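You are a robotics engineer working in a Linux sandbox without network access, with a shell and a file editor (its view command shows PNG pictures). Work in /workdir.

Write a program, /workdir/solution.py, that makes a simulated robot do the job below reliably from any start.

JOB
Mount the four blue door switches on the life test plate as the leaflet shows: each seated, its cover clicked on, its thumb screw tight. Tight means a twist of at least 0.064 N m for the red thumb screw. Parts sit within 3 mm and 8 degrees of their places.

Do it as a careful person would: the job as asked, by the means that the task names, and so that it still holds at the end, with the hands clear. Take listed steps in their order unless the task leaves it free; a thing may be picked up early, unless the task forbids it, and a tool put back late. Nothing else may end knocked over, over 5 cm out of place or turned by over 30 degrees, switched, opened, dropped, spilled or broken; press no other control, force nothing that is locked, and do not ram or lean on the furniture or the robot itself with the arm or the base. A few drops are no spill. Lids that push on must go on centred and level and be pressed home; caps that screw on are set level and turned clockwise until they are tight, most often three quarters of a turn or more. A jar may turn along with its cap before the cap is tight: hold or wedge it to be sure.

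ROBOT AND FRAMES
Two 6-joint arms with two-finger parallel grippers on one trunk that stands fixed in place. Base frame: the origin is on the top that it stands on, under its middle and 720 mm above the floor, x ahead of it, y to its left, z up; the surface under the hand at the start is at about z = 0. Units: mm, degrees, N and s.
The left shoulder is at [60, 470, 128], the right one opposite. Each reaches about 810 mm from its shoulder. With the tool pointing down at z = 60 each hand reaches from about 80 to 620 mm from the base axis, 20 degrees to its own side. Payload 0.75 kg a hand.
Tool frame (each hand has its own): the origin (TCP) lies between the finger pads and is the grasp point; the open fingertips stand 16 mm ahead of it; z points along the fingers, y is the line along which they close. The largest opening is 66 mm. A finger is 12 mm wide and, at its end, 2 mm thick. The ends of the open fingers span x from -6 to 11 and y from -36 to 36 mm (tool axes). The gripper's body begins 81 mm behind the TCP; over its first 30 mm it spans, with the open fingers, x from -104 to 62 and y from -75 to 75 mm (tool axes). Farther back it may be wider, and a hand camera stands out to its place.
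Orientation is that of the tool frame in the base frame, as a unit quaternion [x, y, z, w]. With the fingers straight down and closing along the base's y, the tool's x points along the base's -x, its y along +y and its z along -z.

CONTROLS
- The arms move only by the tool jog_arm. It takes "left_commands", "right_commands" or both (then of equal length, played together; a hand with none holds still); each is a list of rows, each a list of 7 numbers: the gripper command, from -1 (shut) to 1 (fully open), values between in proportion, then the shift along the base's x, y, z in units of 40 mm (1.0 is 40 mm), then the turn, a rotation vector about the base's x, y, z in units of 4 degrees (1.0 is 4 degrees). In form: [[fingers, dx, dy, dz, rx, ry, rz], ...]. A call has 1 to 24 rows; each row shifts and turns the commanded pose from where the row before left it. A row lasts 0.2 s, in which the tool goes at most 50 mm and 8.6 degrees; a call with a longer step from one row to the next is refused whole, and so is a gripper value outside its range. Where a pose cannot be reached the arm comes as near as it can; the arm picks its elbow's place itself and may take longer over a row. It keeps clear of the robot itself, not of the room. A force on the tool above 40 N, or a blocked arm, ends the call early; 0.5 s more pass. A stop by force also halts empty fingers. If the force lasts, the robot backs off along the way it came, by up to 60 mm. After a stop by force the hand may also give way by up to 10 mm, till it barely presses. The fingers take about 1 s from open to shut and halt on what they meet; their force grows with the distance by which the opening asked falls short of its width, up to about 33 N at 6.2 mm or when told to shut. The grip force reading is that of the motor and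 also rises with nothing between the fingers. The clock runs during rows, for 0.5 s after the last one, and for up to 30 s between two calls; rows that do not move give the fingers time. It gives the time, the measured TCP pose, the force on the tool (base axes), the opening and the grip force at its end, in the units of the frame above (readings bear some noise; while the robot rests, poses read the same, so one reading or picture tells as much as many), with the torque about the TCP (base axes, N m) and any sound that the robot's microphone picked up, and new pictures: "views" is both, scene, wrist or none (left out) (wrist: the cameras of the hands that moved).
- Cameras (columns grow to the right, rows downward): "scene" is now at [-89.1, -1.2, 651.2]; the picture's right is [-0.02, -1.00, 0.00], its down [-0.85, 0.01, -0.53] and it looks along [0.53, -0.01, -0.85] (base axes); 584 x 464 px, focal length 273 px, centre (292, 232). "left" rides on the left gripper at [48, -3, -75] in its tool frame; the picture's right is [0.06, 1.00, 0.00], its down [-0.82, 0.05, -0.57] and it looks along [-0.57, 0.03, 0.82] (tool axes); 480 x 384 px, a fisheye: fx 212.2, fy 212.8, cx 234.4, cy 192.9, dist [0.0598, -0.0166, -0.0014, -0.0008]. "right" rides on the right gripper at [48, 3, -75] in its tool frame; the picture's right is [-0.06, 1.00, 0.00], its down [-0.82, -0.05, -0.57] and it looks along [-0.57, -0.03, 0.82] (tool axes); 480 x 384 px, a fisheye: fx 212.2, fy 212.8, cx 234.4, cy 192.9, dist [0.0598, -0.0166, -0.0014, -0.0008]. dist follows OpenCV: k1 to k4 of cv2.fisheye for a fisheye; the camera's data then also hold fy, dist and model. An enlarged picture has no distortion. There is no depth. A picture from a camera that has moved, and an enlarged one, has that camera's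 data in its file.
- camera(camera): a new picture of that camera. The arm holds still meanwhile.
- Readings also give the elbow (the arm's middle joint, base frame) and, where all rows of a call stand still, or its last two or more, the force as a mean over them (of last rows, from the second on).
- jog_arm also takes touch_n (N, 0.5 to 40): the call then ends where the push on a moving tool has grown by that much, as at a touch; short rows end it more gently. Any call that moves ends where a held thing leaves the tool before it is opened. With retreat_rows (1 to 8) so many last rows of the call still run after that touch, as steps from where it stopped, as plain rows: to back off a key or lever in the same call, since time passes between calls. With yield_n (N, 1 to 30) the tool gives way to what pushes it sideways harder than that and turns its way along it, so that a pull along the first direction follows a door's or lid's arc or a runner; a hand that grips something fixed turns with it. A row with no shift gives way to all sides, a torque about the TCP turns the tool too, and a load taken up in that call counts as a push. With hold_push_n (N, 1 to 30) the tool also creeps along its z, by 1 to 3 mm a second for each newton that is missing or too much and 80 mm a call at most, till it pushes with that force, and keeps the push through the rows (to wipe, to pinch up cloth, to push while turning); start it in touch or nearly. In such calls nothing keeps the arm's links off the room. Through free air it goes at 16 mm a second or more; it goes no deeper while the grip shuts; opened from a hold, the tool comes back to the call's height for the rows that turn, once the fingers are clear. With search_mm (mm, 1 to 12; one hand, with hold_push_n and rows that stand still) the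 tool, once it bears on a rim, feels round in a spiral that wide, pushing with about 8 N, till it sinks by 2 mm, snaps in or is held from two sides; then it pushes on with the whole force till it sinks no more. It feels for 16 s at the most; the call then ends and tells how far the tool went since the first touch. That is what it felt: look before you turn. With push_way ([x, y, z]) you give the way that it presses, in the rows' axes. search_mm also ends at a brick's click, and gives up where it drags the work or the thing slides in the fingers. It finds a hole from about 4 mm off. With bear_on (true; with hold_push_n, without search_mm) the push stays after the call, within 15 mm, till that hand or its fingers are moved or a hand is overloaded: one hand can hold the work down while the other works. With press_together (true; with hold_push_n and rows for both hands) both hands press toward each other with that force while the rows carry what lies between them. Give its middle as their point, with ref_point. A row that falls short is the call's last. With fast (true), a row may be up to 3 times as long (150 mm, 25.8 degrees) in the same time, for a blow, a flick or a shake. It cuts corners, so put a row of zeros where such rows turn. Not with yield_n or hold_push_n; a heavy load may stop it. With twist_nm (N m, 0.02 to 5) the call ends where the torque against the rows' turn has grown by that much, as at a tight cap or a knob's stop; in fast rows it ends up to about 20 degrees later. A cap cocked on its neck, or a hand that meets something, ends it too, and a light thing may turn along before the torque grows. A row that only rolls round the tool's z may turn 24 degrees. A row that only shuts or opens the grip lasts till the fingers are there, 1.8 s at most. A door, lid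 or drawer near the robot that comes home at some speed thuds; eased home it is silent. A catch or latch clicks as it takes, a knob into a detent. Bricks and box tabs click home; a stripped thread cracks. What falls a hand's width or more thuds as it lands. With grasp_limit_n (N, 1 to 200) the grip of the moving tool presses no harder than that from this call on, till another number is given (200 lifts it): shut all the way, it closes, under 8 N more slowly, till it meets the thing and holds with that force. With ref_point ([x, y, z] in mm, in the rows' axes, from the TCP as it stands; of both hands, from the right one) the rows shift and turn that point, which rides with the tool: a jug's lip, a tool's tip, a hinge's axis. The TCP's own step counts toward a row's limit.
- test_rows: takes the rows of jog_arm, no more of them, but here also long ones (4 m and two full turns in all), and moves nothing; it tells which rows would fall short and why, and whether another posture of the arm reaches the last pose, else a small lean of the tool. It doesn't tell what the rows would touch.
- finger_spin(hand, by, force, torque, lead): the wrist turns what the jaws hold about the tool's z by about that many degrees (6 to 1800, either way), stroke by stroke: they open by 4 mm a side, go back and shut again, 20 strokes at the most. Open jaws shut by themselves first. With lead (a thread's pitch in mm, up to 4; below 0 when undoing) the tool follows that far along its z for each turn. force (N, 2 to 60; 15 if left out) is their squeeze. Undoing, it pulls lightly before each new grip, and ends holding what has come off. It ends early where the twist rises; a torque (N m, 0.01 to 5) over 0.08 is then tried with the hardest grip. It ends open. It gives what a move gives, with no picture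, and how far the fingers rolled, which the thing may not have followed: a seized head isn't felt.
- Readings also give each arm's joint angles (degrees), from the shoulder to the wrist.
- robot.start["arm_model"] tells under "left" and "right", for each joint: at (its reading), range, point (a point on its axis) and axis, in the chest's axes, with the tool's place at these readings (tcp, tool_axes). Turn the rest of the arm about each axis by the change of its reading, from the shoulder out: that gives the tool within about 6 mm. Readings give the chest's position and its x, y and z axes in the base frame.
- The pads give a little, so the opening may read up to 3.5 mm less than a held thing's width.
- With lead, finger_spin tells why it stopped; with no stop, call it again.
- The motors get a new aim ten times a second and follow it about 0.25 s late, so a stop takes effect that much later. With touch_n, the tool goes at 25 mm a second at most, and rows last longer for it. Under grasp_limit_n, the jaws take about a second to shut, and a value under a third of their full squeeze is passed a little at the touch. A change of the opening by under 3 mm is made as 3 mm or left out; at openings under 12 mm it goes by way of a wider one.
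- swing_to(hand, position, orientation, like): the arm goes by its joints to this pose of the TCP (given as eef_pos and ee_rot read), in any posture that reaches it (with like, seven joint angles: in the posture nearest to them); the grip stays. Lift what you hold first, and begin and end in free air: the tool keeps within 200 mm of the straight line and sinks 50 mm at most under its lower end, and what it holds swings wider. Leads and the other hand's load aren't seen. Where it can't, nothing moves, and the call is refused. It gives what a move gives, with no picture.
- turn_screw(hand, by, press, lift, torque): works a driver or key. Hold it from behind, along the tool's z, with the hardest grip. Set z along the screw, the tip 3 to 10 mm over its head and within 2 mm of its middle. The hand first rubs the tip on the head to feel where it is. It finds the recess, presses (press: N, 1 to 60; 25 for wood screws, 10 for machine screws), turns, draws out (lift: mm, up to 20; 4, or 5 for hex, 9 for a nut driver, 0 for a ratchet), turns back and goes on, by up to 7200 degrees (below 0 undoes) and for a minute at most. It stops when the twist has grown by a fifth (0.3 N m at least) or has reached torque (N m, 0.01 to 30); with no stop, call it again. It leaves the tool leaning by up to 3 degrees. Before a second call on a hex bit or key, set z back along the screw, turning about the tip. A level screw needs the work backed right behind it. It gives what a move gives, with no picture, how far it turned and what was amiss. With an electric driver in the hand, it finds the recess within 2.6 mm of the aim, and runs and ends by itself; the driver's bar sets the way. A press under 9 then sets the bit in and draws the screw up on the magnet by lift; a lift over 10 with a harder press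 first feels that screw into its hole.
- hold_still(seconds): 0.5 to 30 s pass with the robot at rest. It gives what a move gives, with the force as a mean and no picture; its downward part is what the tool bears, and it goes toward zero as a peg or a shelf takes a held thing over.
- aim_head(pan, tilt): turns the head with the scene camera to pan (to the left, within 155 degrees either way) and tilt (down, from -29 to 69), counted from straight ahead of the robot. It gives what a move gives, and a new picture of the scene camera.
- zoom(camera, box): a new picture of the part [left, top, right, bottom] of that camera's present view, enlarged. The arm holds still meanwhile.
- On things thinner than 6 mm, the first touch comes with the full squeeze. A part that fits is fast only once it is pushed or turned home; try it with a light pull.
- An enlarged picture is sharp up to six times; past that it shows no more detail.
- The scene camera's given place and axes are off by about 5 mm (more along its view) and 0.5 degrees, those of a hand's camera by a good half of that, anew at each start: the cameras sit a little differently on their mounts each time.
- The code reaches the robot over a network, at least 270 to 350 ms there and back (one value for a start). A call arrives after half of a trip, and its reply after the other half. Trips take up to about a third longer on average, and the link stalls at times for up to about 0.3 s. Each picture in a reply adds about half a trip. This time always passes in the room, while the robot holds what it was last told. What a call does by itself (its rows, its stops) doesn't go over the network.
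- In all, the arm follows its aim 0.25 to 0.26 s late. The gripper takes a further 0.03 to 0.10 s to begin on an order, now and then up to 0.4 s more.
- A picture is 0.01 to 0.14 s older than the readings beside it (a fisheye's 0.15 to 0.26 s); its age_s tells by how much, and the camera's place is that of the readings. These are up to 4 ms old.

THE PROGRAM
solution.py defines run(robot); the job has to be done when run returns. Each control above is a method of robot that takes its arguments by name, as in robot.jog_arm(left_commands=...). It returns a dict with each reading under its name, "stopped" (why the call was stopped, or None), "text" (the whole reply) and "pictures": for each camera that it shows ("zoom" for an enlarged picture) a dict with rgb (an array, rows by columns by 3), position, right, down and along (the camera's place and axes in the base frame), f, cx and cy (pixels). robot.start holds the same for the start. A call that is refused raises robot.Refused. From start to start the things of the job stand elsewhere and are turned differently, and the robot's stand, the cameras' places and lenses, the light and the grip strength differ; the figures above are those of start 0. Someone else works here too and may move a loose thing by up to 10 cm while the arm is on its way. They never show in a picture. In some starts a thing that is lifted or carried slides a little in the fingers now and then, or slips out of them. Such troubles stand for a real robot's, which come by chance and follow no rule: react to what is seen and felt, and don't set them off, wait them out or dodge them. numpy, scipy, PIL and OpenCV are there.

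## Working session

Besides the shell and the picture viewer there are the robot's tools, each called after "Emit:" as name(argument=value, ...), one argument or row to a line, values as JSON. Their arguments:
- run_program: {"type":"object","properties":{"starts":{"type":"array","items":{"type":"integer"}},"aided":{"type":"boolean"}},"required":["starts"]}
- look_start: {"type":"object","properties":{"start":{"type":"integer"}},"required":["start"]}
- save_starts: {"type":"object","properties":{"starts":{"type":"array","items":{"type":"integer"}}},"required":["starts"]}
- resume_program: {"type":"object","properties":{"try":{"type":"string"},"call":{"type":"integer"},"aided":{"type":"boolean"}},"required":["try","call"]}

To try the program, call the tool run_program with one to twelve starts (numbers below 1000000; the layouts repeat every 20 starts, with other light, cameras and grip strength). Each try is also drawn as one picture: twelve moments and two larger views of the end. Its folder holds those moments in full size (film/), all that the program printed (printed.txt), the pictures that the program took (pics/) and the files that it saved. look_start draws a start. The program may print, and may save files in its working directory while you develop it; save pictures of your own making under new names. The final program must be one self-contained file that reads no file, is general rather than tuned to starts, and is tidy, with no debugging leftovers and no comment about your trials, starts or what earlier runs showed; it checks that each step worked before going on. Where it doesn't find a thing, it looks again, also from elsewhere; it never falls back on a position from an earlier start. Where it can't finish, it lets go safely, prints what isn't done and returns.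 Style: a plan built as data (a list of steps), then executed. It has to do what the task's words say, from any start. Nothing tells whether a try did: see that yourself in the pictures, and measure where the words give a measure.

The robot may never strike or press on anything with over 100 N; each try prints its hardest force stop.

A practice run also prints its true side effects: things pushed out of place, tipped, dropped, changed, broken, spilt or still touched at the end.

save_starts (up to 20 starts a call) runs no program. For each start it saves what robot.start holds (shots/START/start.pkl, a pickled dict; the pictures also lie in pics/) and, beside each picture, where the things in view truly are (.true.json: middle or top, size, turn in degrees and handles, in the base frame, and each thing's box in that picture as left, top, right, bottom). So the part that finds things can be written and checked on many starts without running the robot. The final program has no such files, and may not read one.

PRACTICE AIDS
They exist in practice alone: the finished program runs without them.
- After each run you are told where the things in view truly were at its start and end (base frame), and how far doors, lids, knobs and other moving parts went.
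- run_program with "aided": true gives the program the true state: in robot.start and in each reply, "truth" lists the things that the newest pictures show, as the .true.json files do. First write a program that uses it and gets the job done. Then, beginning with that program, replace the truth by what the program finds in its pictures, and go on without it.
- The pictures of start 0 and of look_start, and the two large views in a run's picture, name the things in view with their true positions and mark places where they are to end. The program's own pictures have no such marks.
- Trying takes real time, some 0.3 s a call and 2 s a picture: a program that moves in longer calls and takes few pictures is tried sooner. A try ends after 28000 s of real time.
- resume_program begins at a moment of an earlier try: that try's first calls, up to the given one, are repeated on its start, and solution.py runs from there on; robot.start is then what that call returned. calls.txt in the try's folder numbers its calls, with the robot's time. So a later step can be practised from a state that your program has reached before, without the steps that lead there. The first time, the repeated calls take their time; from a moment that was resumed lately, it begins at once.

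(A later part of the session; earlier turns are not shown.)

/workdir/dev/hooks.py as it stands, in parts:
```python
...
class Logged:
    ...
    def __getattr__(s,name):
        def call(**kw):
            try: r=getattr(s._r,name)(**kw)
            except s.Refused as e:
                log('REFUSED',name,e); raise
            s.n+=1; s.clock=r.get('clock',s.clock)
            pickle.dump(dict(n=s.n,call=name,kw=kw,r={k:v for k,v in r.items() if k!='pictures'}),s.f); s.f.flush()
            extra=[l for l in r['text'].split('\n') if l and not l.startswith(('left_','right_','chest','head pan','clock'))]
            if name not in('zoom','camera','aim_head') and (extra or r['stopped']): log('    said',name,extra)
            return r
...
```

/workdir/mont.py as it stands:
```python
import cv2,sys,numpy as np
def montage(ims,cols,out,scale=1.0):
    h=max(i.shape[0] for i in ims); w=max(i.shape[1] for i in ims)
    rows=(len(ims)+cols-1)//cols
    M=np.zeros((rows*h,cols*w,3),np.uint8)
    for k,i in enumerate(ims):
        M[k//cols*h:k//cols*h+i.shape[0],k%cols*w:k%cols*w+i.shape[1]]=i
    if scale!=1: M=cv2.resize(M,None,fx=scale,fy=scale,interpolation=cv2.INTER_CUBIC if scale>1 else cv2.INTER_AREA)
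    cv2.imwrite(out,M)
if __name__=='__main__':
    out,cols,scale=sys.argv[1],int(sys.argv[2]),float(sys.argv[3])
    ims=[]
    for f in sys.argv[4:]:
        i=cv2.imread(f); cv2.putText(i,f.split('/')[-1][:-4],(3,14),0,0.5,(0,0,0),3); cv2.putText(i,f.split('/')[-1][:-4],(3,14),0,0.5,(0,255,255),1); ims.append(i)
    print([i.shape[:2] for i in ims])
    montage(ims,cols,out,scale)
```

```bash
cd /workdir && cut -c1-230 runs/029_start0/dev.txt
```

```text
   0    0.0 ===== 0 draw the arms back cpu 1
   1    1.0       anchor left moved [0.0 0.0 0.0] [-0.0 -0.0 -0.0] F [-0.1 -0.8 -0.2] [ 0.0  1.4 -0.3]
   2    2.0       anchor right moved [-0.3 -0.1 -0.0] [0.0 0.1 0.1] F [-0.1 -0.1 -0.4] [ 0.0 -0.1 -0.7]
   3    5.0     said jog_arm ["left joints allow a turn about the tool's z of: [170.0, -170.0]"]
   3    5.0     travel left 2 to [248.8 470.4 220.4] err [-1.2  0.4  0.4] 3.0s
   4    7.6     said jog_arm ["right joints allow a turn about the tool's z of: [170.0, -170.0]"]
   4    7.6     travel right 2 to [ 250.3 -469.6  220.3] err [0.3 0.4 0.3] 2.6s
   4    7.6 ===== 1 find the plate and the parts cpu 1
  19    9.0 survey 10.2s missing [0, 0, 0] sw(181,289,12|28) sw(340,335,18|0) sw(441,179,13|28) sw(142,187,14|154) sc(472,-60,9|91) sc(320,-225,9|90) sc(214,9,9|90) sc(144,75,9|90) co(430,-141,9|0) co(205,-108,9|0) co(356,-102,9|0
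  19    9.0 ===== 2 calibrate the left arm cpu 13
  20   30.2     said jog_arm ["left joints allow a turn about the tool's z of: [170.0, -170.0]"]
  20   30.2       opening 66 -> 66.0 moved [-0.2  0.6 -0.7] F [0.3 0.2 1.6] grip 0.0
  21   30.2   mount q0.72 [ 1.6  1.1 -2.1  0.0  0.1  0.1]
  22   37.4     said jog_arm ["left joints allow a turn about the tool's z of: [50.0, -290.0]"]
  23   38.7     said jog_arm ["left joints allow a turn about the tool's z of: [50.0, -300.0]"]
  23   38.7     travel left 1 to [313.5 110.9 155.9] err [-0.6  0.1  0.9] 8.5s
  24   38.7   cal q0.74 miss [-5.8  8.3 -1.8  1.7  0.6 -1.6] read [  55   16   82    0   81 -125] offsets [-0.3 -0.1 -0.1  0.5 -1.3  1.1]
  25   46.4     said jog_arm ["left joints allow a turn about the tool's z of: [230.0, -110.0]"]
  26   50.0     said jog_arm ["left joints allow a turn about the tool's z of: [320.0, -20.0]"]
  26   50.0     travel left 1 to [315.4  -8.4 116.0] err [0.4 0.8 1.0] 11.3s
  27   50.0   cal q0.79 miss [-0.3  1.1  0.3  0.1 -0.2 -0.0] read [ 62  41  49  -1  92 151] offsets [-0.4 -0.1  0.1  0.5 -1.6  0.9]
  28   54.1     said jog_arm ["left joints allow a turn about the tool's z of: [300.0, -50.0]"]
  28   54.1     travel left 1 to [315.4 142.3 108.6] err [ 1.5  0.7 -1.0] 4.1s
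  29   54.1   cal q0.77 miss [ 0.1 -1.2  0.1 -0.1 -0.1 -0.0] read [ 46   6 108  17  54 126] offsets [-0.3 -0.1  0.5  0.4 -2.0  1.1]
  30   60.2     said jog_arm ["left joints allow a turn about the tool's z of: [230.0, -120.0]"]
  30   60.2     travel left 1 to [277.6 105.0 106.1] err [ 0.9 -0.2 -0.6] 6.1s
  31   60.2   cal q0.76 miss [ 1.0  0.3 -0.4  0.3  0.0  0.2] read [ 71  13 100 -28  66  54] offsets [-0.2 -0.1  0.5  0.4 -2.2  1.1]
  32   65.5     said jog_arm ["left joints allow a turn about the tool's z of: [120.0, -230.0]"]
  32   65.5     travel left 1 to [299.0  24.1 111.1] err [-0.4  0.0  1.5] 5.3s
  33   65.5   cal q0.77 miss [ 0.1 -0.0 -0.5  0.0 -0.2 -0.1] read [ 68  42  50 -17 102 -53] offsets [-0.3 -0.2  0.5  0.4 -2.1  1.1]
  33   65.5 ===== 3 calibrate the right arm cpu 20
  34   68.1     said jog_arm ["right joints allow a turn about the tool's z of: [170.0, -170.0]"]
  34   68.1       opening 66 -> 66.0 moved [-0.3 -0.7  0.3] F [ 0.0 -0.7  0.6] grip 0.1
  35   68.1   mount q0.70 [ 1.2  2.1 -1.7 -0.1  0.1 -0.0]
  36   74.8     said jog_arm ["left joints allow a turn about the tool's z of: [170.0, -170.0]"]
  36   74.8     travel left 2 to [253.7 469.3 219.4] err [ 0.0 -0.6  0.3] 6.7s
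  37   80.1     said jog_arm ["right joints allow a turn about the tool's z of: [230.0, -110.0]"]
  37   80.1     travel right 1 to [315.1  -7.8 155.2] err [0.1 1.4 0.2] 5.3s
  38   80.1   cal q0.75 miss [ 2.5 -6.1 -4.4 -2.1 -3.2  2.8] read [ 61  37  48   0  95 -60] offsets [-1.4 -0.1 -0.1  3.4 -0.2  1.6]
  39   88.7     said jog_arm ["right joints allow a turn about the tool's z of: [50.0, -290.0]"]
  40   90.8     said jog_arm ["right joints allow a turn about the tool's z of: [10.0, -330.0]"]
  40   90.8     travel right 1 to [292.1 -38.8 106.9] err [0.1 0.3 0.2] 10.7s
  41   90.8   cal q0.79 miss [-0.5 -0.4 -1.2 -0.3  0.1 -0.2] read [ 66  14  99 -11  43 159] offsets [-1.2  0.1 -0.2  3.3 -0.4  1.8]
  42   95.0     said jog_arm ["right joints allow a turn about the tool's z of: [70.0, -280.0]"]
  42   95.0     travel right 1 to [351.2 -24.1 108.6] err [ 1.1 -1.1  2.0] 4.2s
  43   95.0   cal q0.76 miss [ 0.5  0.4  0.9  0.5  0.0 -0.0] read [ 50  45  47  20  96 105] offsets [-1.0  0.1 -0.2  3.1 -0.3  2.4]
  44   99.4     said jog_arm ["right joints allow a turn about the tool's z of: [10.0, -330.0]"]
  44   99.4     travel right 1 to [289.9  54.2 118.5] err [-1.3  3.6  6.6] 4.4s
  45   99.4   cal q0.77 miss [-0.5  0.1 -0.7 -0.1  0.1  0.0] read [ 73  44  45 -18  85 159] offsets [-0.9  0.0 -0.1  2.9 -0.2  2.4]
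  46  106.8     said jog_arm ["right joints allow a turn about the tool's z of: [190.0, -150.0]"]
  47  111.5     said jog_arm ["right joints allow a turn about the tool's z of: [330.0, -10.0]"]
  47  111.5     travel right 1 to [301.3 -44.7 106.3] err [ 0.1 -0.4 -0.4] 12.1s
  48  111.5   cal q0.80 miss [-0.0 -0.1  0.1 -0.0  0.0 -0.0] read [  61   14  100    1   42 -158] offsets [-0.9 -0.0 -0.1  2.9 -0.2  2.4]
  48  111.5 ===== 4 seat the switch at RR cpu 28
  48  111.5   choose 4 l sw(441,179) p0 o34 t23 q[ 47  32  85 -27  68 103]->M(318,-27) t4 c1.9 0.7s
  49  120.0     said jog_arm ["right joints allow a turn about the tool's z of: [170.0, -170.0]"]
  50  122.7     said jog_arm ["right joints allow a turn about the tool's z of: [170.0, -170.0]"]
  50  122.7     travel right 2 to [ 257.4 -466.3  217.6] err [-1.7 -0.8 -2.3] 11.2s
  51  127.1     said jog_arm ["left joints allow a turn about the tool's z of: [270.0, -70.0]"]
  51  127.1     travel left 1 to [430.1 165.6  73.4] err [-0.7 -3.1  0.9] 4.4s
  52  127.1   inspect sw(442,178,12|23) q 0.63 0.64 0.63 0.62 0.46 0.45 moved [ 0.7 -0.5 -0.9] [-3.3  3.2 -0.4] low -1.8
  52  127.1   choose 1 l sw(442,178) p0 o34 t18 q[ 45  32  85 -22  67  99]->M(318,-27) t5 c-1.5 0.2s
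  53  130.6     said jog_arm ["left joints allow a turn about the tool's z of: [270.0, -70.0]"]
  53  130.6       glide z56.6 err [0.4 0.4 0.8] F [-0.4  0.1  0.0] open 34.1
  54  132.6     said jog_arm ["left joints allow a turn about the tool's z of: [270.0, -70.0]"]
  54  132.6       glide z41.5 err [ 0.2 -0.4  0.7] F [0.9 0.0 1.5] open 34.1
  55  134.1     said jog_arm ["left joints allow a turn about the tool's z of: [270.0, -70.0]"]
  55  134.1       glide z33.0 err [ 0.3 -0.6  1.0] F [ 0.0 -0.9  1.4] open 34.1
  56  135.3     said jog_arm ["left joints allow a turn about the tool's z of: [270.0, -70.0]"]
  56  135.3       glide z30.1 err [-0.6 -0.3  1.3] F [0.7 0.4 0.8] open 34.1
  57  136.7     said jog_arm ["left joints allow a turn about the tool's z of: [270.0, -70.0]"]
  57  136.7       glide z30.1 err [ 0.6 -1.2  0.9] F [ 0.4 -0.4  0.5] open 34.1
  58  138.1     said jog_arm ["left joints allow a turn about the tool's z of: [270.0, -70.0]"]
  58  138.1       glide z30.1 err [-0.3 -0.4 -0.5] F [ 1.1 -1.0  0.6] open 34.1
  59  139.6     said jog_arm ["left joints allow a turn about the tool's z of: [270.0, -70.0]"]
  59  139.6       opening 0 -> 16.4 moved [-0.1  0.4 -0.3] F [ 1.9 -2.5  0.9] grip 32.9
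  60  141.7     said jog_arm ["left joints allow a turn about the tool's z of: [270.0, -70.0]"]
  60  141.7       glide z66.1 err [ 0.0  0.2 -0.3] F [ 0.2  0.2 -1.6] open 16.4
  61  141.7   in hand open 16.4 q 0.57 change [ 0.7 -0.3 -0.5] [-0.9 -4.1 -0.4] centre [ 3.2 -0.3  7.8]
  62  148.8     said jog_arm ["left joints allow a turn about the tool's z of: [130.0, -220.0]"]
  63  152.5     said jog_arm ["left joints allow a turn about the tool's z of: [60.0, -280.0]"]
  63  152.5     travel left 3 to [305.3 -28.1  76.7] err [-1.0 -0.5  2.5] 10.8s
  64  152.5   sight q0.63 [ 0.0  0.2 -0.1  0.3 -0.0 -0.0] q [  67   42   54  -10   82 -113]
  64  152.5   in hand open 16.4 q 0.60 change [-1.5  0.1  1.9] [-0.2 -0.5 -0.6] centre [ 1.8 -0.2  9.7]
  65  155.3     said jog_arm ["left joints allow a turn about the tool's z of: [60.0, -280.0]"]
  65  155.3       glide z66.2 err [ 0.1 -1.1  2.5] F [-0.9  2.1 -1.2] open 16.4
  66  156.6     said jog_arm ["left joints allow a turn about the tool's z of: [60.0, -280.0]"]
  66  156.6       glide z66.2 err [-0.4  0.5  1.5] F [-0.3  3.0  0.3] open 16.4
  67  157.9     said jog_arm ["left joints allow a turn about the tool's z of: [60.0, -280.0]"]
  67  157.9       glide z66.2 err [ 0.4 -0.1  0.7] F [ 0.1 -2.6  0.4] open 16.4
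  68  159.6     said jog_arm ["left joints allow a turn about the tool's z of: [60.0, -280.0]"]
  68  159.6       glide z58.2 err [0.1 1.5 2.3] F [-0.2  0.7  6.2] open 16.4
  69  161.3     said jog_arm ["left joints allow a turn about the tool's z of: [60.0, -280.0]"]
  69  161.3       glide z52.2 err [ 1.1 -0.3  1.2] F [ 0.0 -1.0  2.5] open 16.4
  70  163.0     said jog_arm ["left joints allow a turn about the tool's z of: [60.0, -280.0]"]
  70  163.0       glide z46.2 err [ 1.1 -0.3  2.6] F [ 1.2 -1.5  1.7] open 16.4
  71  164.3     said jog_arm ["left joints allow a turn about the tool's z of: [60.0, -280.0]"]
  71  164.3   lowered to [-0.2 -1.0  0.3 -0.6 -0.3  0.1]
  72  165.6     said jog_arm ["left joints allow a turn about the tool's z of: [60.0, -280.0]"]
  72  165.6       opening 28.4 -> 28.5 moved [ 0.1  1.2 -0.1] F [ 0.3  0.4 -1.2] grip 0.0
  73  167.8     said jog_arm ["left joints allow a turn about the tool's z of: [60.0, -280.0]"]
  73  167.8       glide z92.7 err [-0.1  1.3  1.1] F [-0.2  0.9 -1.0] open 28.5
  74  167.8   sight q0.74 [-0.3  0.1  0.1  0.1 -0.1 -0.1] q [  68   41   53  -10   85 -113]
  74  167.8   check q0.76 [ 0.8 -0.1 -0.1] [-0.6  1.1 -0.1]
  74  167.8 ===== 5 seat the switch at RL cpu 32
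  74  167.8   choose 3 l sw(340,335) p0 o34 t0 q[ 25   6 123   0  53   1]->M(317,24) t0 c0.8 0.2s
  75  174.6     said jog_arm ["left joints allow a turn about the tool's z of: [170.0, -170.0]"]
  75  174.6     travel left 1 to [348.9 332.1  78.4] err [-1.5  0.2  0.6] 6.8s
  76  174.6   inspect sw(341,334,18|0) q 0.80 0.79 moved [ 0.9 -0.1 -0.5] [ 1.0 -0.1 -1.0] low -1.9
  76  174.6   choose 1 l sw(341,334) p0 o34 t0 q[ 26   6 122  -1  54   2]->M(317,24) t0 c-2.2 0.2s
  77  177.3     said jog_arm ["left joints allow a turn about the tool's z of: [170.0, -170.0]"]
  77  177.3       glide z60.3 err [0.1 0.1 0.8] F [ 0.5 -0.1  0.9] open 34.4
  78  179.2     said jog_arm ["left joints allow a turn about the tool's z of: [170.0, -170.0]"]
  78  179.2       glide z44.3 err [0.1 0.3 0.4] F [0.6 0.2 1.1] open 34.4
  79  180.7     said jog_arm ["left joints allow a turn about the tool's z of: [170.0, -170.0]"]
  79  180.7       glide z35.3 err [-0.6  1.0  0.6] F [ 0.5 -0.4  1.3] open 34.4
  80  182.0     said jog_arm ["left joints allow a turn about the tool's z of: [170.0, -170.0]"]
  80  182.0       glide z32.3 err [ 0.2 -0.2  1.2] F [0.5 0.1 1.5] open 34.4
  81  183.3     said jog_arm ["left joints allow a turn about the tool's z of: [170.0, -170.0]"]
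  81  183.3       glide z32.3 err [-1.0  0.3  0.2] F [-1.0  1.0  0.0] open 34.4
  82  184.6     said jog_arm ["left joints allow a turn about the tool's z of: [170.0, -170.0]"]
  82  184.6       opening 0 -> 16.4 moved [ 0.9 -0.3 -0.1] F [-0.5  0.3 -0.1] grip 32.6
  83  186.7     said jog_arm ["left joints allow a turn about the tool's z of: [170.0, -170.0]"]
  83  186.7       glide z68.3 err [-1.3  0.7  0.9] F [ 0.1 -0.2 -1.8] open 16.4
  84  186.7   in hand open 16.4 q 0.57 change [-0.8 -0.3  1.0] [ 0.1 -0.5 -0.3] centre [ 1.7 -0.3  9.3]
  85  193.5     said jog_arm ["left joints allow a turn about the tool's z of: [50.0, -290.0]"]
  86  195.0     said jog_arm ["left joints allow a turn about the tool's z of: [50.0, -290.0]"]
  86  195.0     travel left 3 to [308.9  23.0  79.2] err [ 0.5 -1.6  3.0] 8.3s
  87  195.0   sight q0.60 [ 0.1  0.0  0.2 -0.1 -0.2 -0.0] q [  61   34   68   -1   79 -120]
  87  195.0   in hand open 16.4 q 0.52 0.48 0.57 change [ 0.4 -0.1  0.5] [ 0.9  9.1 -0.3] centre [ 2.2 -0.4  9.7]
  88  198.0     said jog_arm ["left joints allow a turn about the tool's z of: [50.0, -300.0]"]
  88  198.0       glide z67.2 err [-0.2 -0.1  1.6] F [-2.3  3.4  0.1] open 16.4
  89  199.3     said jog_arm ["left joints allow a turn about the tool's z of: [50.0, -300.0]"]
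  89  199.3       glide z67.2 err [ 0.3 -1.4  0.8] F [-0.2 -0.8 -0.2] open 16.4
  90  200.6     said jog_arm ["left joints allow a turn about the tool's z of: [50.0, -300.0]"]
  90  200.6       glide z67.2 err [-0.4 -0.1  0.3] F [ 2.5 -2.8  1.0] open 16.4
  91  202.3     said jog_arm ["left joints allow a turn about the tool's z of: [50.0, -300.0]"]
  91  202.3       glide z59.2 err [-0.3  0.6  0.7] F [-0.1 -1.1  0.4] open 16.4
  92  204.0     said jog_arm ["left joints allow a turn about the tool's z of: [50.0, -300.0]"]
  92  204.0       glide z53.2 err [ 2.2 -0.2  4.5] F [ 2.6 -1.3  7.9] open 16.4
  93  205.3     said jog_arm ["left joints allow a turn about the tool's z of: [50.0, -300.0]"]
  93  205.3   lowered to [ 0.9 -0.4  8.5 -0.1 -0.2  0.3]
  94  207.6     said jog_arm ["left joints allow a turn about the tool's z of: [50.0, -300.0]"]
  94  207.6       glide z85.7 err [-0.3  0.5  0.2] F [ 0.2  0.4 -2.8] open 16.4
  95  207.6   sight q0.49 [-0.6  0.4 -0.6 -0.2  0.7  0.0] q [  58   37   63    7   86 -124]
  95  207.6   in hand open 16.4 q 0.53 change [ 0.3  0.1 -1.1] [ 0.6 -2.1  0.1] centre [ 2.4 -0.3  8.6]
  96  210.7     said jog_arm ["left joints allow a turn about the tool's z of: [50.0, -300.0]"]
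  96  210.7       glide z65.2 err [-0.2  1.0 -0.5] F [ 1.6 -1.5  1.4] open 16.4
  97  212.0     said jog_arm ["left joints allow a turn about the tool's z of: [50.0, -300.0]"]
  97  212.0       glide z65.2 err [0.3 0.4 0.2] F [-1.5  3.2 -0.5] open 16.4
  98  213.7     said jog_arm ["left joints allow a turn about the tool's z of: [50.0, -300.0]"]
  98  213.7       glide z57.2 err [0.4 0.2 1.2] F [-0.7 -0.2  1.6] open 16.4
  99  215.4     said jog_arm ["left joints allow a turn about the tool's z of: [50.0, -300.0]"]
  99  215.4       glide z51.2 err [ 3.5 -0.5  4.8] F [ 3.4 -1.0  7.4] open 16.4
 100  216.7     said jog_arm ["left joints allow a turn about the tool's z of: [50.0, -300.0]"]
 100  216.7   lowered to [ 1.5 -0.4  9.0 -0.5 -0.3  0.2]
 101  219.1     said jog_arm ["left joints allow a turn about the tool's z of: [50.0, -300.0]"]
 101  219.1       glide z84.1 err [-0.5  0.1  0.1] F [-0.3 -0.3 -1.3] open 16.4
 102  219.1   sight q0.53 [-0.3  0.3 -0.5 -0.1  0.6  0.0] q [  58   35   65    6   83 -125]
 102  219.1   in hand open 16.4 q 0.51 0.61 change [ 0.5 -0.1 -1.5] [  1.1 -16.0   0.5] centre [ 3.0 -0.4  7.1]
 103  222.6     said jog_arm ["left joints allow a turn about the tool's z of: [60.0, -280.0]"]
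 103  222.6       glide z63.0 err [-0.9  0.4  0.6] F [ 2.3 -2.9 -1.5] open 16.4
 104  223.9     said jog_arm ["left joints allow a turn about the tool's z of: [60.0, -280.0]"]
 104  223.9       glide z63.0 err [ 0.2 -0.4  1.0] F [-1.5  4.1 -0.1] open 16.4
 105  225.6     said jog_arm ["left joints allow a turn about the tool's z of: [60.0, -280.0]"]
 105  225.6       glide z55.0 err [1.0 0.6 3.3] F [1.1 1.3 3.1] open 16.4
 106  226.9     said jog_arm ["left joints allow a turn about the tool's z of: [60.0, -280.0]"]
 106  226.9   lowered to [ 0.7  0.5 13.0 -0.2 -0.1  0.2]
 107  229.2     said jog_arm ["left joints allow a turn about the tool's z of: [60.0, -290.0]"]
 107  229.2       glide z85.9 err [-0.4 -0.1  1.0] F [ 0.5 -0.8 -2.4] open 16.4
 107  229.2 TROUBLE seat the switch at RL : the switch does not go into its place
 107  229.2 recover
 108  230.7     said jog_arm ["left joints allow a turn about the tool's z of: [60.0, -290.0]"]
 109  232.9     said jog_arm ["left joints allow a turn about the tool's z of: [60.0, -290.0]"]
 109  232.9       glide z115.4 err [ 0.1 -0.3  0.1] F [ 0.4  0.1 -0.9] open 16.4
 110  236.8     said jog_arm ["left joints allow a turn about the tool's z of: [150.0, -190.0]"]
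 110  236.8     travel left 1 to [210.9  87.7  59.3] err [ 0.8 -0.5 -0.9] 3.9s
 111  238.7     said jog_arm ["left joints allow a turn about the tool's z of: [150.0, -190.0]"]
 111  238.7       glide z40.2 err [0.5 0.3 0.4] F [ 0.4 -0.6  1.5] open 16.4
 112  240.3     said jog_arm ["left joints allow a turn about the tool's z of: [150.0, -190.0]"]
 112  240.3       glide z32.7 err [ 0.4 -0.1  1.0] F [-0.4  0.0  1.0] open 16.4
 113  241.6     said jog_arm ["left joints allow a turn about the tool's z of: [150.0, -190.0]"]
 114  242.9     said jog_arm ["left joints allow a turn about the tool's z of: [150.0, -190.0]"]
 114  242.9       opening 28.4 -> 28.5 moved [-0.1 -0.0  0.1] F [-0.2 -0.2 -0.4] grip 0.1
 115  245.2     said jog_arm ["left joints allow a turn about the tool's z of: [150.0, -190.0]"]
 115  245.2       glide z77.9 err [-0.2  0.7  0.9] F [ 0.0 -0.1 -1.3] open 28.5
 116  246.2     said jog_arm ["right joints allow a turn about the tool's z of: [170.0, -170.0]"]
 117  251.5     said jog_arm ["left joints allow a turn about the tool's z of: [170.0, -170.0]"]
 117  251.5     travel left 2 to [252.3 469.9 218.5] err [-1.4 -0.0 -0.6] 5.3s
 124  251.5 survey 3.7s missing [0, 0, 0] sw(181,289,11|28) sw(142,187,14|153) sw(210,99,19|0) sc(321,-226,8|91) sc(472,-60,8|91) sc(214,9,9|90) sc(144,75,9|90) co(430,-141,9|0) co(204,-108,10|0) co(356,-102,8|0) co(282,-161,8|0) 
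 124  251.5   choose 3 l sw(210,99) p0 o34 t0 q[ 69  19 103  -2  59 -22]->M(317,24) t0 c0.8 0.4s
 125  265.0     said jog_arm ["left joints allow a turn about the tool's z of: [150.0, -190.0]"]
 125  265.0     travel left 1 to [209.9  90.3  79.8] err [0.1 0.9 0.9] 13.5s
 126  265.0   inspect sw(211,99,19|0) q 0.62 0.63 0.51 0.32 0.64 0.63 moved [0.2 0.4 0.1] [0.7 1.2 0.4] low -0.2
 126  265.0   choose 1 l sw(211,99) p0 o34 t0 q[ 69  20 102  -1  61 -23]->M(317,24) t0 c-2.2 0.5s
 127  269.1     said jog_arm ["left joints allow a turn about the tool's z of: [150.0, -190.0]"]
 127  269.1       glide z61.9 err [-0.4  0.7  0.5] F [-0.1 -1.0  1.6] open 34.4
 128  271.0     said jog_arm ["left joints allow a turn about the tool's z of: [150.0, -190.0]"]
 128  271.0       glide z45.9 err [ 0.2 -0.3  1.1] F [ 0.6 -0.7  0.4] open 34.4
 129  272.8     said jog_arm ["left joints allow a turn about the tool's z of: [150.0, -190.0]"]
 129  272.8       glide z36.9 err [-0.1  0.3 -0.1] F [0.7 0.0 0.7] open 34.4
 130  274.0     said jog_arm ["left joints allow a turn about the tool's z of: [150.0, -190.0]"]
 130  274.0       glide z33.9 err [-0.4  0.7  0.7] F [-1.4  2.8 -0.1] open 34.4
 131  275.4     said jog_arm ["left joints allow a turn about the tool's z of: [150.0, -190.0]"]
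 131  275.4       opening 0 -> 16.4 moved [ 0.6 -0.9 -0.1] F [-2.3  2.8  0.9] grip 32.9
 132  277.5     said jog_arm ["left joints allow a turn about the tool's z of: [150.0, -190.0]"]
 132  277.5       glide z69.9 err [ 0.4  0.7 -0.1] F [ 0.9  0.2 -1.2] open 16.4
 133  277.5   in hand open 16.4 q 0.54 change [-0.2 -0.1  1.2] [-0.2 -1.0  0.1] centre [ 2.3 -0.1  9.5]
 134  283.0     said jog_arm ["left joints allow a turn about the tool's z of: [50.0, -290.0]"]
 134  283.0     travel left 3 to [308.1  23.6  78.4] err [ 0.2 -1.1  2.0] 5.5s
 135  283.0   sight q0.56 [ 0.1  0.3  0.2 -0.1 -0.2 -0.0] q [  62   34   69   -2   78 -119]
 135  283.0   in hand open 16.4 q 0.54 change [ 0.0 -0.1 -0.2] [-0.2 -0.5 -0.8] centre [ 2.3 -0.2  9.3]
 136  285.9     said jog_arm ["left joints allow a turn about the tool's z of: [50.0, -290.0]"]
 136  285.9       glide z66.4 err [0.6 1.1 0.7] F [ 0.8 -0.8  0.8] open 16.4
 137  287.1     said jog_arm ["left joints allow a turn about the tool's z of: [50.0, -290.0]"]
 137  287.1       glide z66.4 err [ 0.2  1.7 -1.1] F [ 2.2 -4.1 -0.1] open 16.4
 138  288.5     said jog_arm ["left joints allow a turn about the tool's z of: [50.0, -290.0]"]
 138  288.5       glide z66.4 err [ 0.6  0.8 -0.8] F [ 0.7 -2.0 -0.5] open 16.4
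 139  289.8     said jog_arm ["left joints allow a turn about the tool's z of: [50.0, -290.0]"]
 139  289.8       glide z66.4 err [ 1.2 -0.3 -0.8] F [ 1.6 -3.1 -0.8] open 16.4
 140  291.1     said jog_arm ["left joints allow a turn about the tool's z of: [50.0, -290.0]"]
 140  291.1       glide z66.4 err [ 1.2 -0.3 -0.7] F [ 2.0 -3.7  0.4] open 16.4
 141  292.4     said jog_arm ["left joints allow a turn about the tool's z of: [50.0, -290.0]"]
 141  292.4       glide z66.4 err [ 0.8  0.6 -0.1] F [ 0.4 -1.7 -1.0] open 16.4
 142  294.1     said jog_arm ["left joints allow a turn about the tool's z of: [50.0, -290.0]"]
 142  294.1       glide z58.4 err [ 0.2 -0.2  2.5] F [-0.2 -0.9  1.0] open 16.4
 143  295.8     said jog_arm ["left joints allow a turn about the tool's z of: [50.0, -290.0]"]
 143  295.8       glide z52.4 err [1.5 0.0 2.1] F [ 1.7 -1.5  1.4] open 16.4
 144  297.5     said jog_arm ["left joints allow a turn about the tool's z of: [50.0, -290.0]"]
 144  297.5       glide z46.4 err [1.4 0.0 2.2] F [ 1.8 -1.0  2.6] open 16.4
 145  298.8     said jog_arm ["left joints allow a turn about the tool's z of: [50.0, -290.0]"]
 145  298.8   lowered to [-0.0 -0.2 -0.0 -0.3 -0.2  0.1]
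 146  300.1     said jog_arm ["left joints allow a turn about the tool's z of: [50.0, -290.0]"]
 146  300.1       opening 28.4 -> 28.5 moved [-0.0  0.4  0.2] F [ 0.2 -0.6 -0.1] grip 0.1
 147  302.5     said jog_arm ["left joints allow a turn about the tool's z of: [50.0, -290.0]"]
 147  302.5       glide z93.6 err [ 0.4 -0.2  0.7] F [-1.0  1.1 -1.7] open 28.5
 148  302.5   sight q0.65 [-0.1  0.4  0.1 -0.1 -0.2 -0.0] q [  62   32   68   -2   80 -119]
 148  302.5   check q0.73 [ 1.0 -0.1 -0.5] [-1.0  1.2  0.2]
 148  302.5 DONE cpu 46
```

```bash
cd /workdir && sed -i "s/if l and not l.startswith(('left_','right_','chest','head pan','clock'))/if l and not l.startswith(('left_','right_','chest','head pan','clock','left joints allow','right joints allow'))/" dev/hooks.py && cd runs/029_start0 && python3 ../../mont.py /tmp/m1.png 3 1 o0084_hand.jpg o0087_hand.jpg o0102_hand.jpg o0061_hand.jpg o0064_hand.jpg o0052_inspect.jpg
```

```text
[(480, 480), (480, 480), (480, 480), (480, 480), (480, 480), (480, 480)]
```

View /tmp/m1.png

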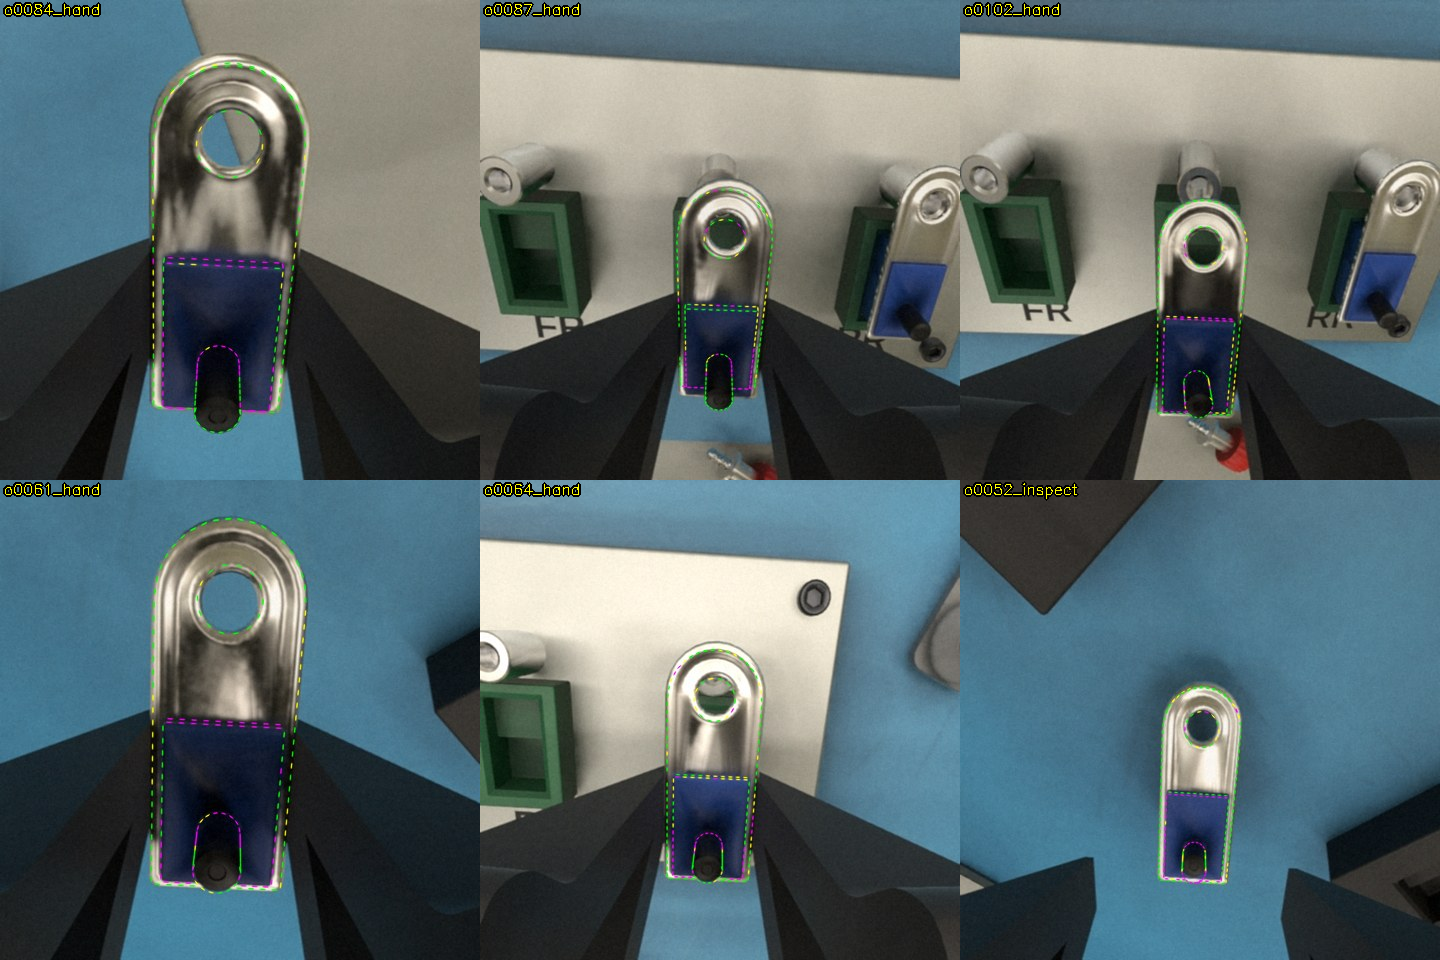

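```bash
cd /workdir && grep -v "joints allow" runs/029_start7/dev.txt | sed -n '/===== 4/,$p' | cut -c1-200; cd runs/029_start7; python3 ../../mont.py /tmp/m2.png 3 1 $(ls o*hand.jpg o*inspect.jpg | sort | head -6)
```

```text
  48  107.1 ===== 4 seat the switch at RR cpu 28
  48  107.1   choose 4 l sw(172,130) p0 o34 t24 q[ 62   3 132  36  31 109]->M(315,68) t4 c1.9 1.4s
  49  115.9     travel right 2 to [ 250.5 -468.5  218.2] err [-1.3  1.2  0.7] 8.8s
  50  119.7     travel left 1 to [176.8 149.9  69.7] err [-1.8 -0.2  0.5] 3.8s
  51  119.7   inspect sw(172,130,12|29) q 0.62 0.62 0.62 0.28 0.45 0.33 moved [-0.4 -0.3 -0.0] [ 0.5  0.8 -0.1] low -0.6
  51  119.7   choose 1 l sw(172,130) p0 o34 t24 q[ 62   4 131  36  32 109]->M(315,68) t5 c-1.1 0.4s
  52  123.3       glide z53.6 err [-0.6 -0.4  0.3] F [-0.9  1.7  0.7] open 34.0
  53  125.2       glide z39.1 err [-1.1  0.9 -0.1] F [ 0.2 -0.5  1.0] open 34.0
  54  126.7       glide z30.8 err [-1.0 -0.8  0.7] F [-2.1  1.5  1.1] open 34.0
  55  127.9       glide z28.1 err [ 0.0  0.4 -0.3] F [0.0 0.6 0.7] open 34.0
  56  129.3       opening 0 -> 16.3 moved [-0.4 -0.7 -0.0] F [-0.2  1.2  0.2] grip 33.4
  57  131.3       glide z64.1 err [ 0.6 -0.4 -0.6] F [-0.3  0.5 -1.7] open 16.3
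  58  131.3   in hand open 16.3 q 0.63 change [-0.6 -0.3 -0.7] [ 0.4 -1.3 -0.1] centre [ 1.9 -0.3  7.6]
  59  136.6     travel left 3 to [309.5  68.5  74.0] err [ 0.3 -0.4 -0.7] 5.3s
  60  136.6   sight q0.75 [-0.3  0.1 -0.2  0.2  0.4 -0.1] q [59 24 85 -2 68 64]
  60  136.6   in hand open 16.3 q 0.63 change [-0.2 -0.1  0.1] [0.1 0.5 0.2] centre [ 1.6 -0.3  7.6]
  61  139.0       glide z64.5 err [-0.1  0.4 -0.4] F [ 0.7 -0.7  0.6] open 16.3
  62  140.6       glide z56.5 err [1.0 0.2 0.9] F [ 1.8 -1.2  1.6] open 16.3
  63  142.2       glide z50.5 err [2.1 0.1 1.0] F [ 0.8 -1.1  1.0] open 16.3
  64  143.9       glide z44.5 err [2.0 0.0 1.8] F [ 1.5 -0.1  6.6] open 16.3
  65  145.1   lowered to [ 0.7 -0.1 -0.1 -0.4 -0.5  0.0]
  66  146.3       opening 28.3 -> 28.3 moved [ 0.0 -0.1  0.1] F [1.2 0.0 0.3] grip 0.0
  67  148.5       glide z91.4 err [-1.2 -0.1 -0.1] F [-0.2  0.4 -1.6] open 28.3
  68  148.5   sight q0.76 [-0.4  0.1  0.5  0.1  0.1 -0.1] q [60 23 85 -2 70 64]
  68  148.5   check q0.71 [ 0.6  0.3 -0.4] [ 0.3 -0.3 -0.1]
  68  148.5 ===== 5 seat the switch at RL cpu 33
  68  148.5   choose 3 l sw(373,252) p0 o34 t21 q[  27   23  100   17   73 -136]->M(315,120) t4 c1.7 0.4s
  70  157.5     travel left 3 to [385.4 255.6  71.7] err [-0.4  1.3 -0.8] 9.0s
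  71  157.5   inspect sw(359,247,14|18) q 0.24 0.24 0.62 0.60 0.20 0.37 moved [-13.4  -4.7   1.3] [ 12.2   1.5 171.5] low -1.8
  71  157.5   choose 1 l sw(359,247) p0 o34 t13 q[ 41   9 120 -13  43  65]->M(315,120) t4 c1.2 0.6s
  73  168.2     travel left 3 to [356.0 248.4  75.5] err [0.4 1.1 0.5] 10.7s
  74  168.2   inspect sw(361,248,14|17) q 0.75 0.74 moved [1.3 0.9 0.1] [ 0.8  0.5 -0.4] low -1.7
  74  168.2   choose 1 l sw(361,248) p0 o34 t12 q[ 41   9 119 -13  44  65]->M(315,120) t4 c-1.8 0.5s
  75  171.1       glide z58.6 err [0.7 0.4 1.1] F [-1.5  1.8  0.4] open 34.4
  76  172.9       glide z42.9 err [-0.5  0.9  0.1] F [-0.4 -0.3  1.2] open 34.4
  77  174.3       glide z34.2 err [0.9 0.1 1.2] F [-1.0  0.5  0.3] open 34.4
  78  175.5       glide z31.2 err [0.4 0.4 0.8] F [0.0 0.2 0.6] open 34.4
  79  176.7       opening 0 -> 16.3 moved [-0.1 -0.2 -0.8] F [-0.1  0.6  4.0] grip 33.4
  80  178.7       glide z67.2 err [ 0.1 -0.1  0.1] F [ 0.6  0.2 -2.5] open 16.3
  81  178.7   in hand open 16.3 q 0.61 change [ 0.2 -0.2  0.6] [-0.9  0.5  0.4] centre [ 2.7 -0.2  8.9]
  83  187.7     travel left 3 to [304.6 120.2  75.2] err [-0.1 -0.2 -0.5] 9.0s
  84  187.7   sight q0.68 [-0.3 -0.6 -0.3 -0.2 -0.7  0.0] q [  57   16   98   -3   63 -117]
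  84  187.7   in hand open 16.3 q 0.63 change [ 0.6 -0.0 -0.7] [-0.3  0.1 -0.8] centre [ 3.3 -0.2  8.3]
  85  190.1       glide z64.8 err [-0.9 -0.2  0.2] F [-1.0  0.0  1.3] open 16.3
  86  191.3       glide z64.8 err [-0.5  1.7 -0.5] F [-1.5  0.1 -1.4] open 16.3
  87  192.5       glide z64.8 err [0.1 0.5 0.4] F [-0.3  1.3 -0.4] open 16.3
  88  194.4       glide z56.7 err [0.5 0.3 0.7] F [1.1 0.2 1.0] open 16.3
  89  196.0       glide z50.7 err [1.4 0.8 1.1] F [ 1.7 -0.1  1.4] open 16.3
  90  197.6       glide z44.7 err [1.4 0.4 1.6] F [1.9 0.2 3.9] open 16.3
  91  198.8   lowered to [ 0.1  0.8 -0.2 -0.2 -0.0  0.3]
  92  200.0       opening 28.3 -> 28.3 moved [-0.3 -0.3 -0.0] F [ 0.4 -0.7  0.0] grip 0.0
  93  202.3       glide z91.4 err [-0.5  0.0  0.7] F [-0.2 -0.3 -1.1] open 28.3
  94  202.3   sight q0.74 [-0.2 -0.1  0.3 -0.1 -0.6 -0.0] q [  58   14   97   -3   66 -117]
  94  202.3   check q0.75 [ 0.8 -0.5 -0.0] [-0.7  1.3  0.1]
  94  202.3 DONE cpu 39
[(480, 480), (480, 480), (480, 480), (480, 480), (480, 480), (480, 480)]
```

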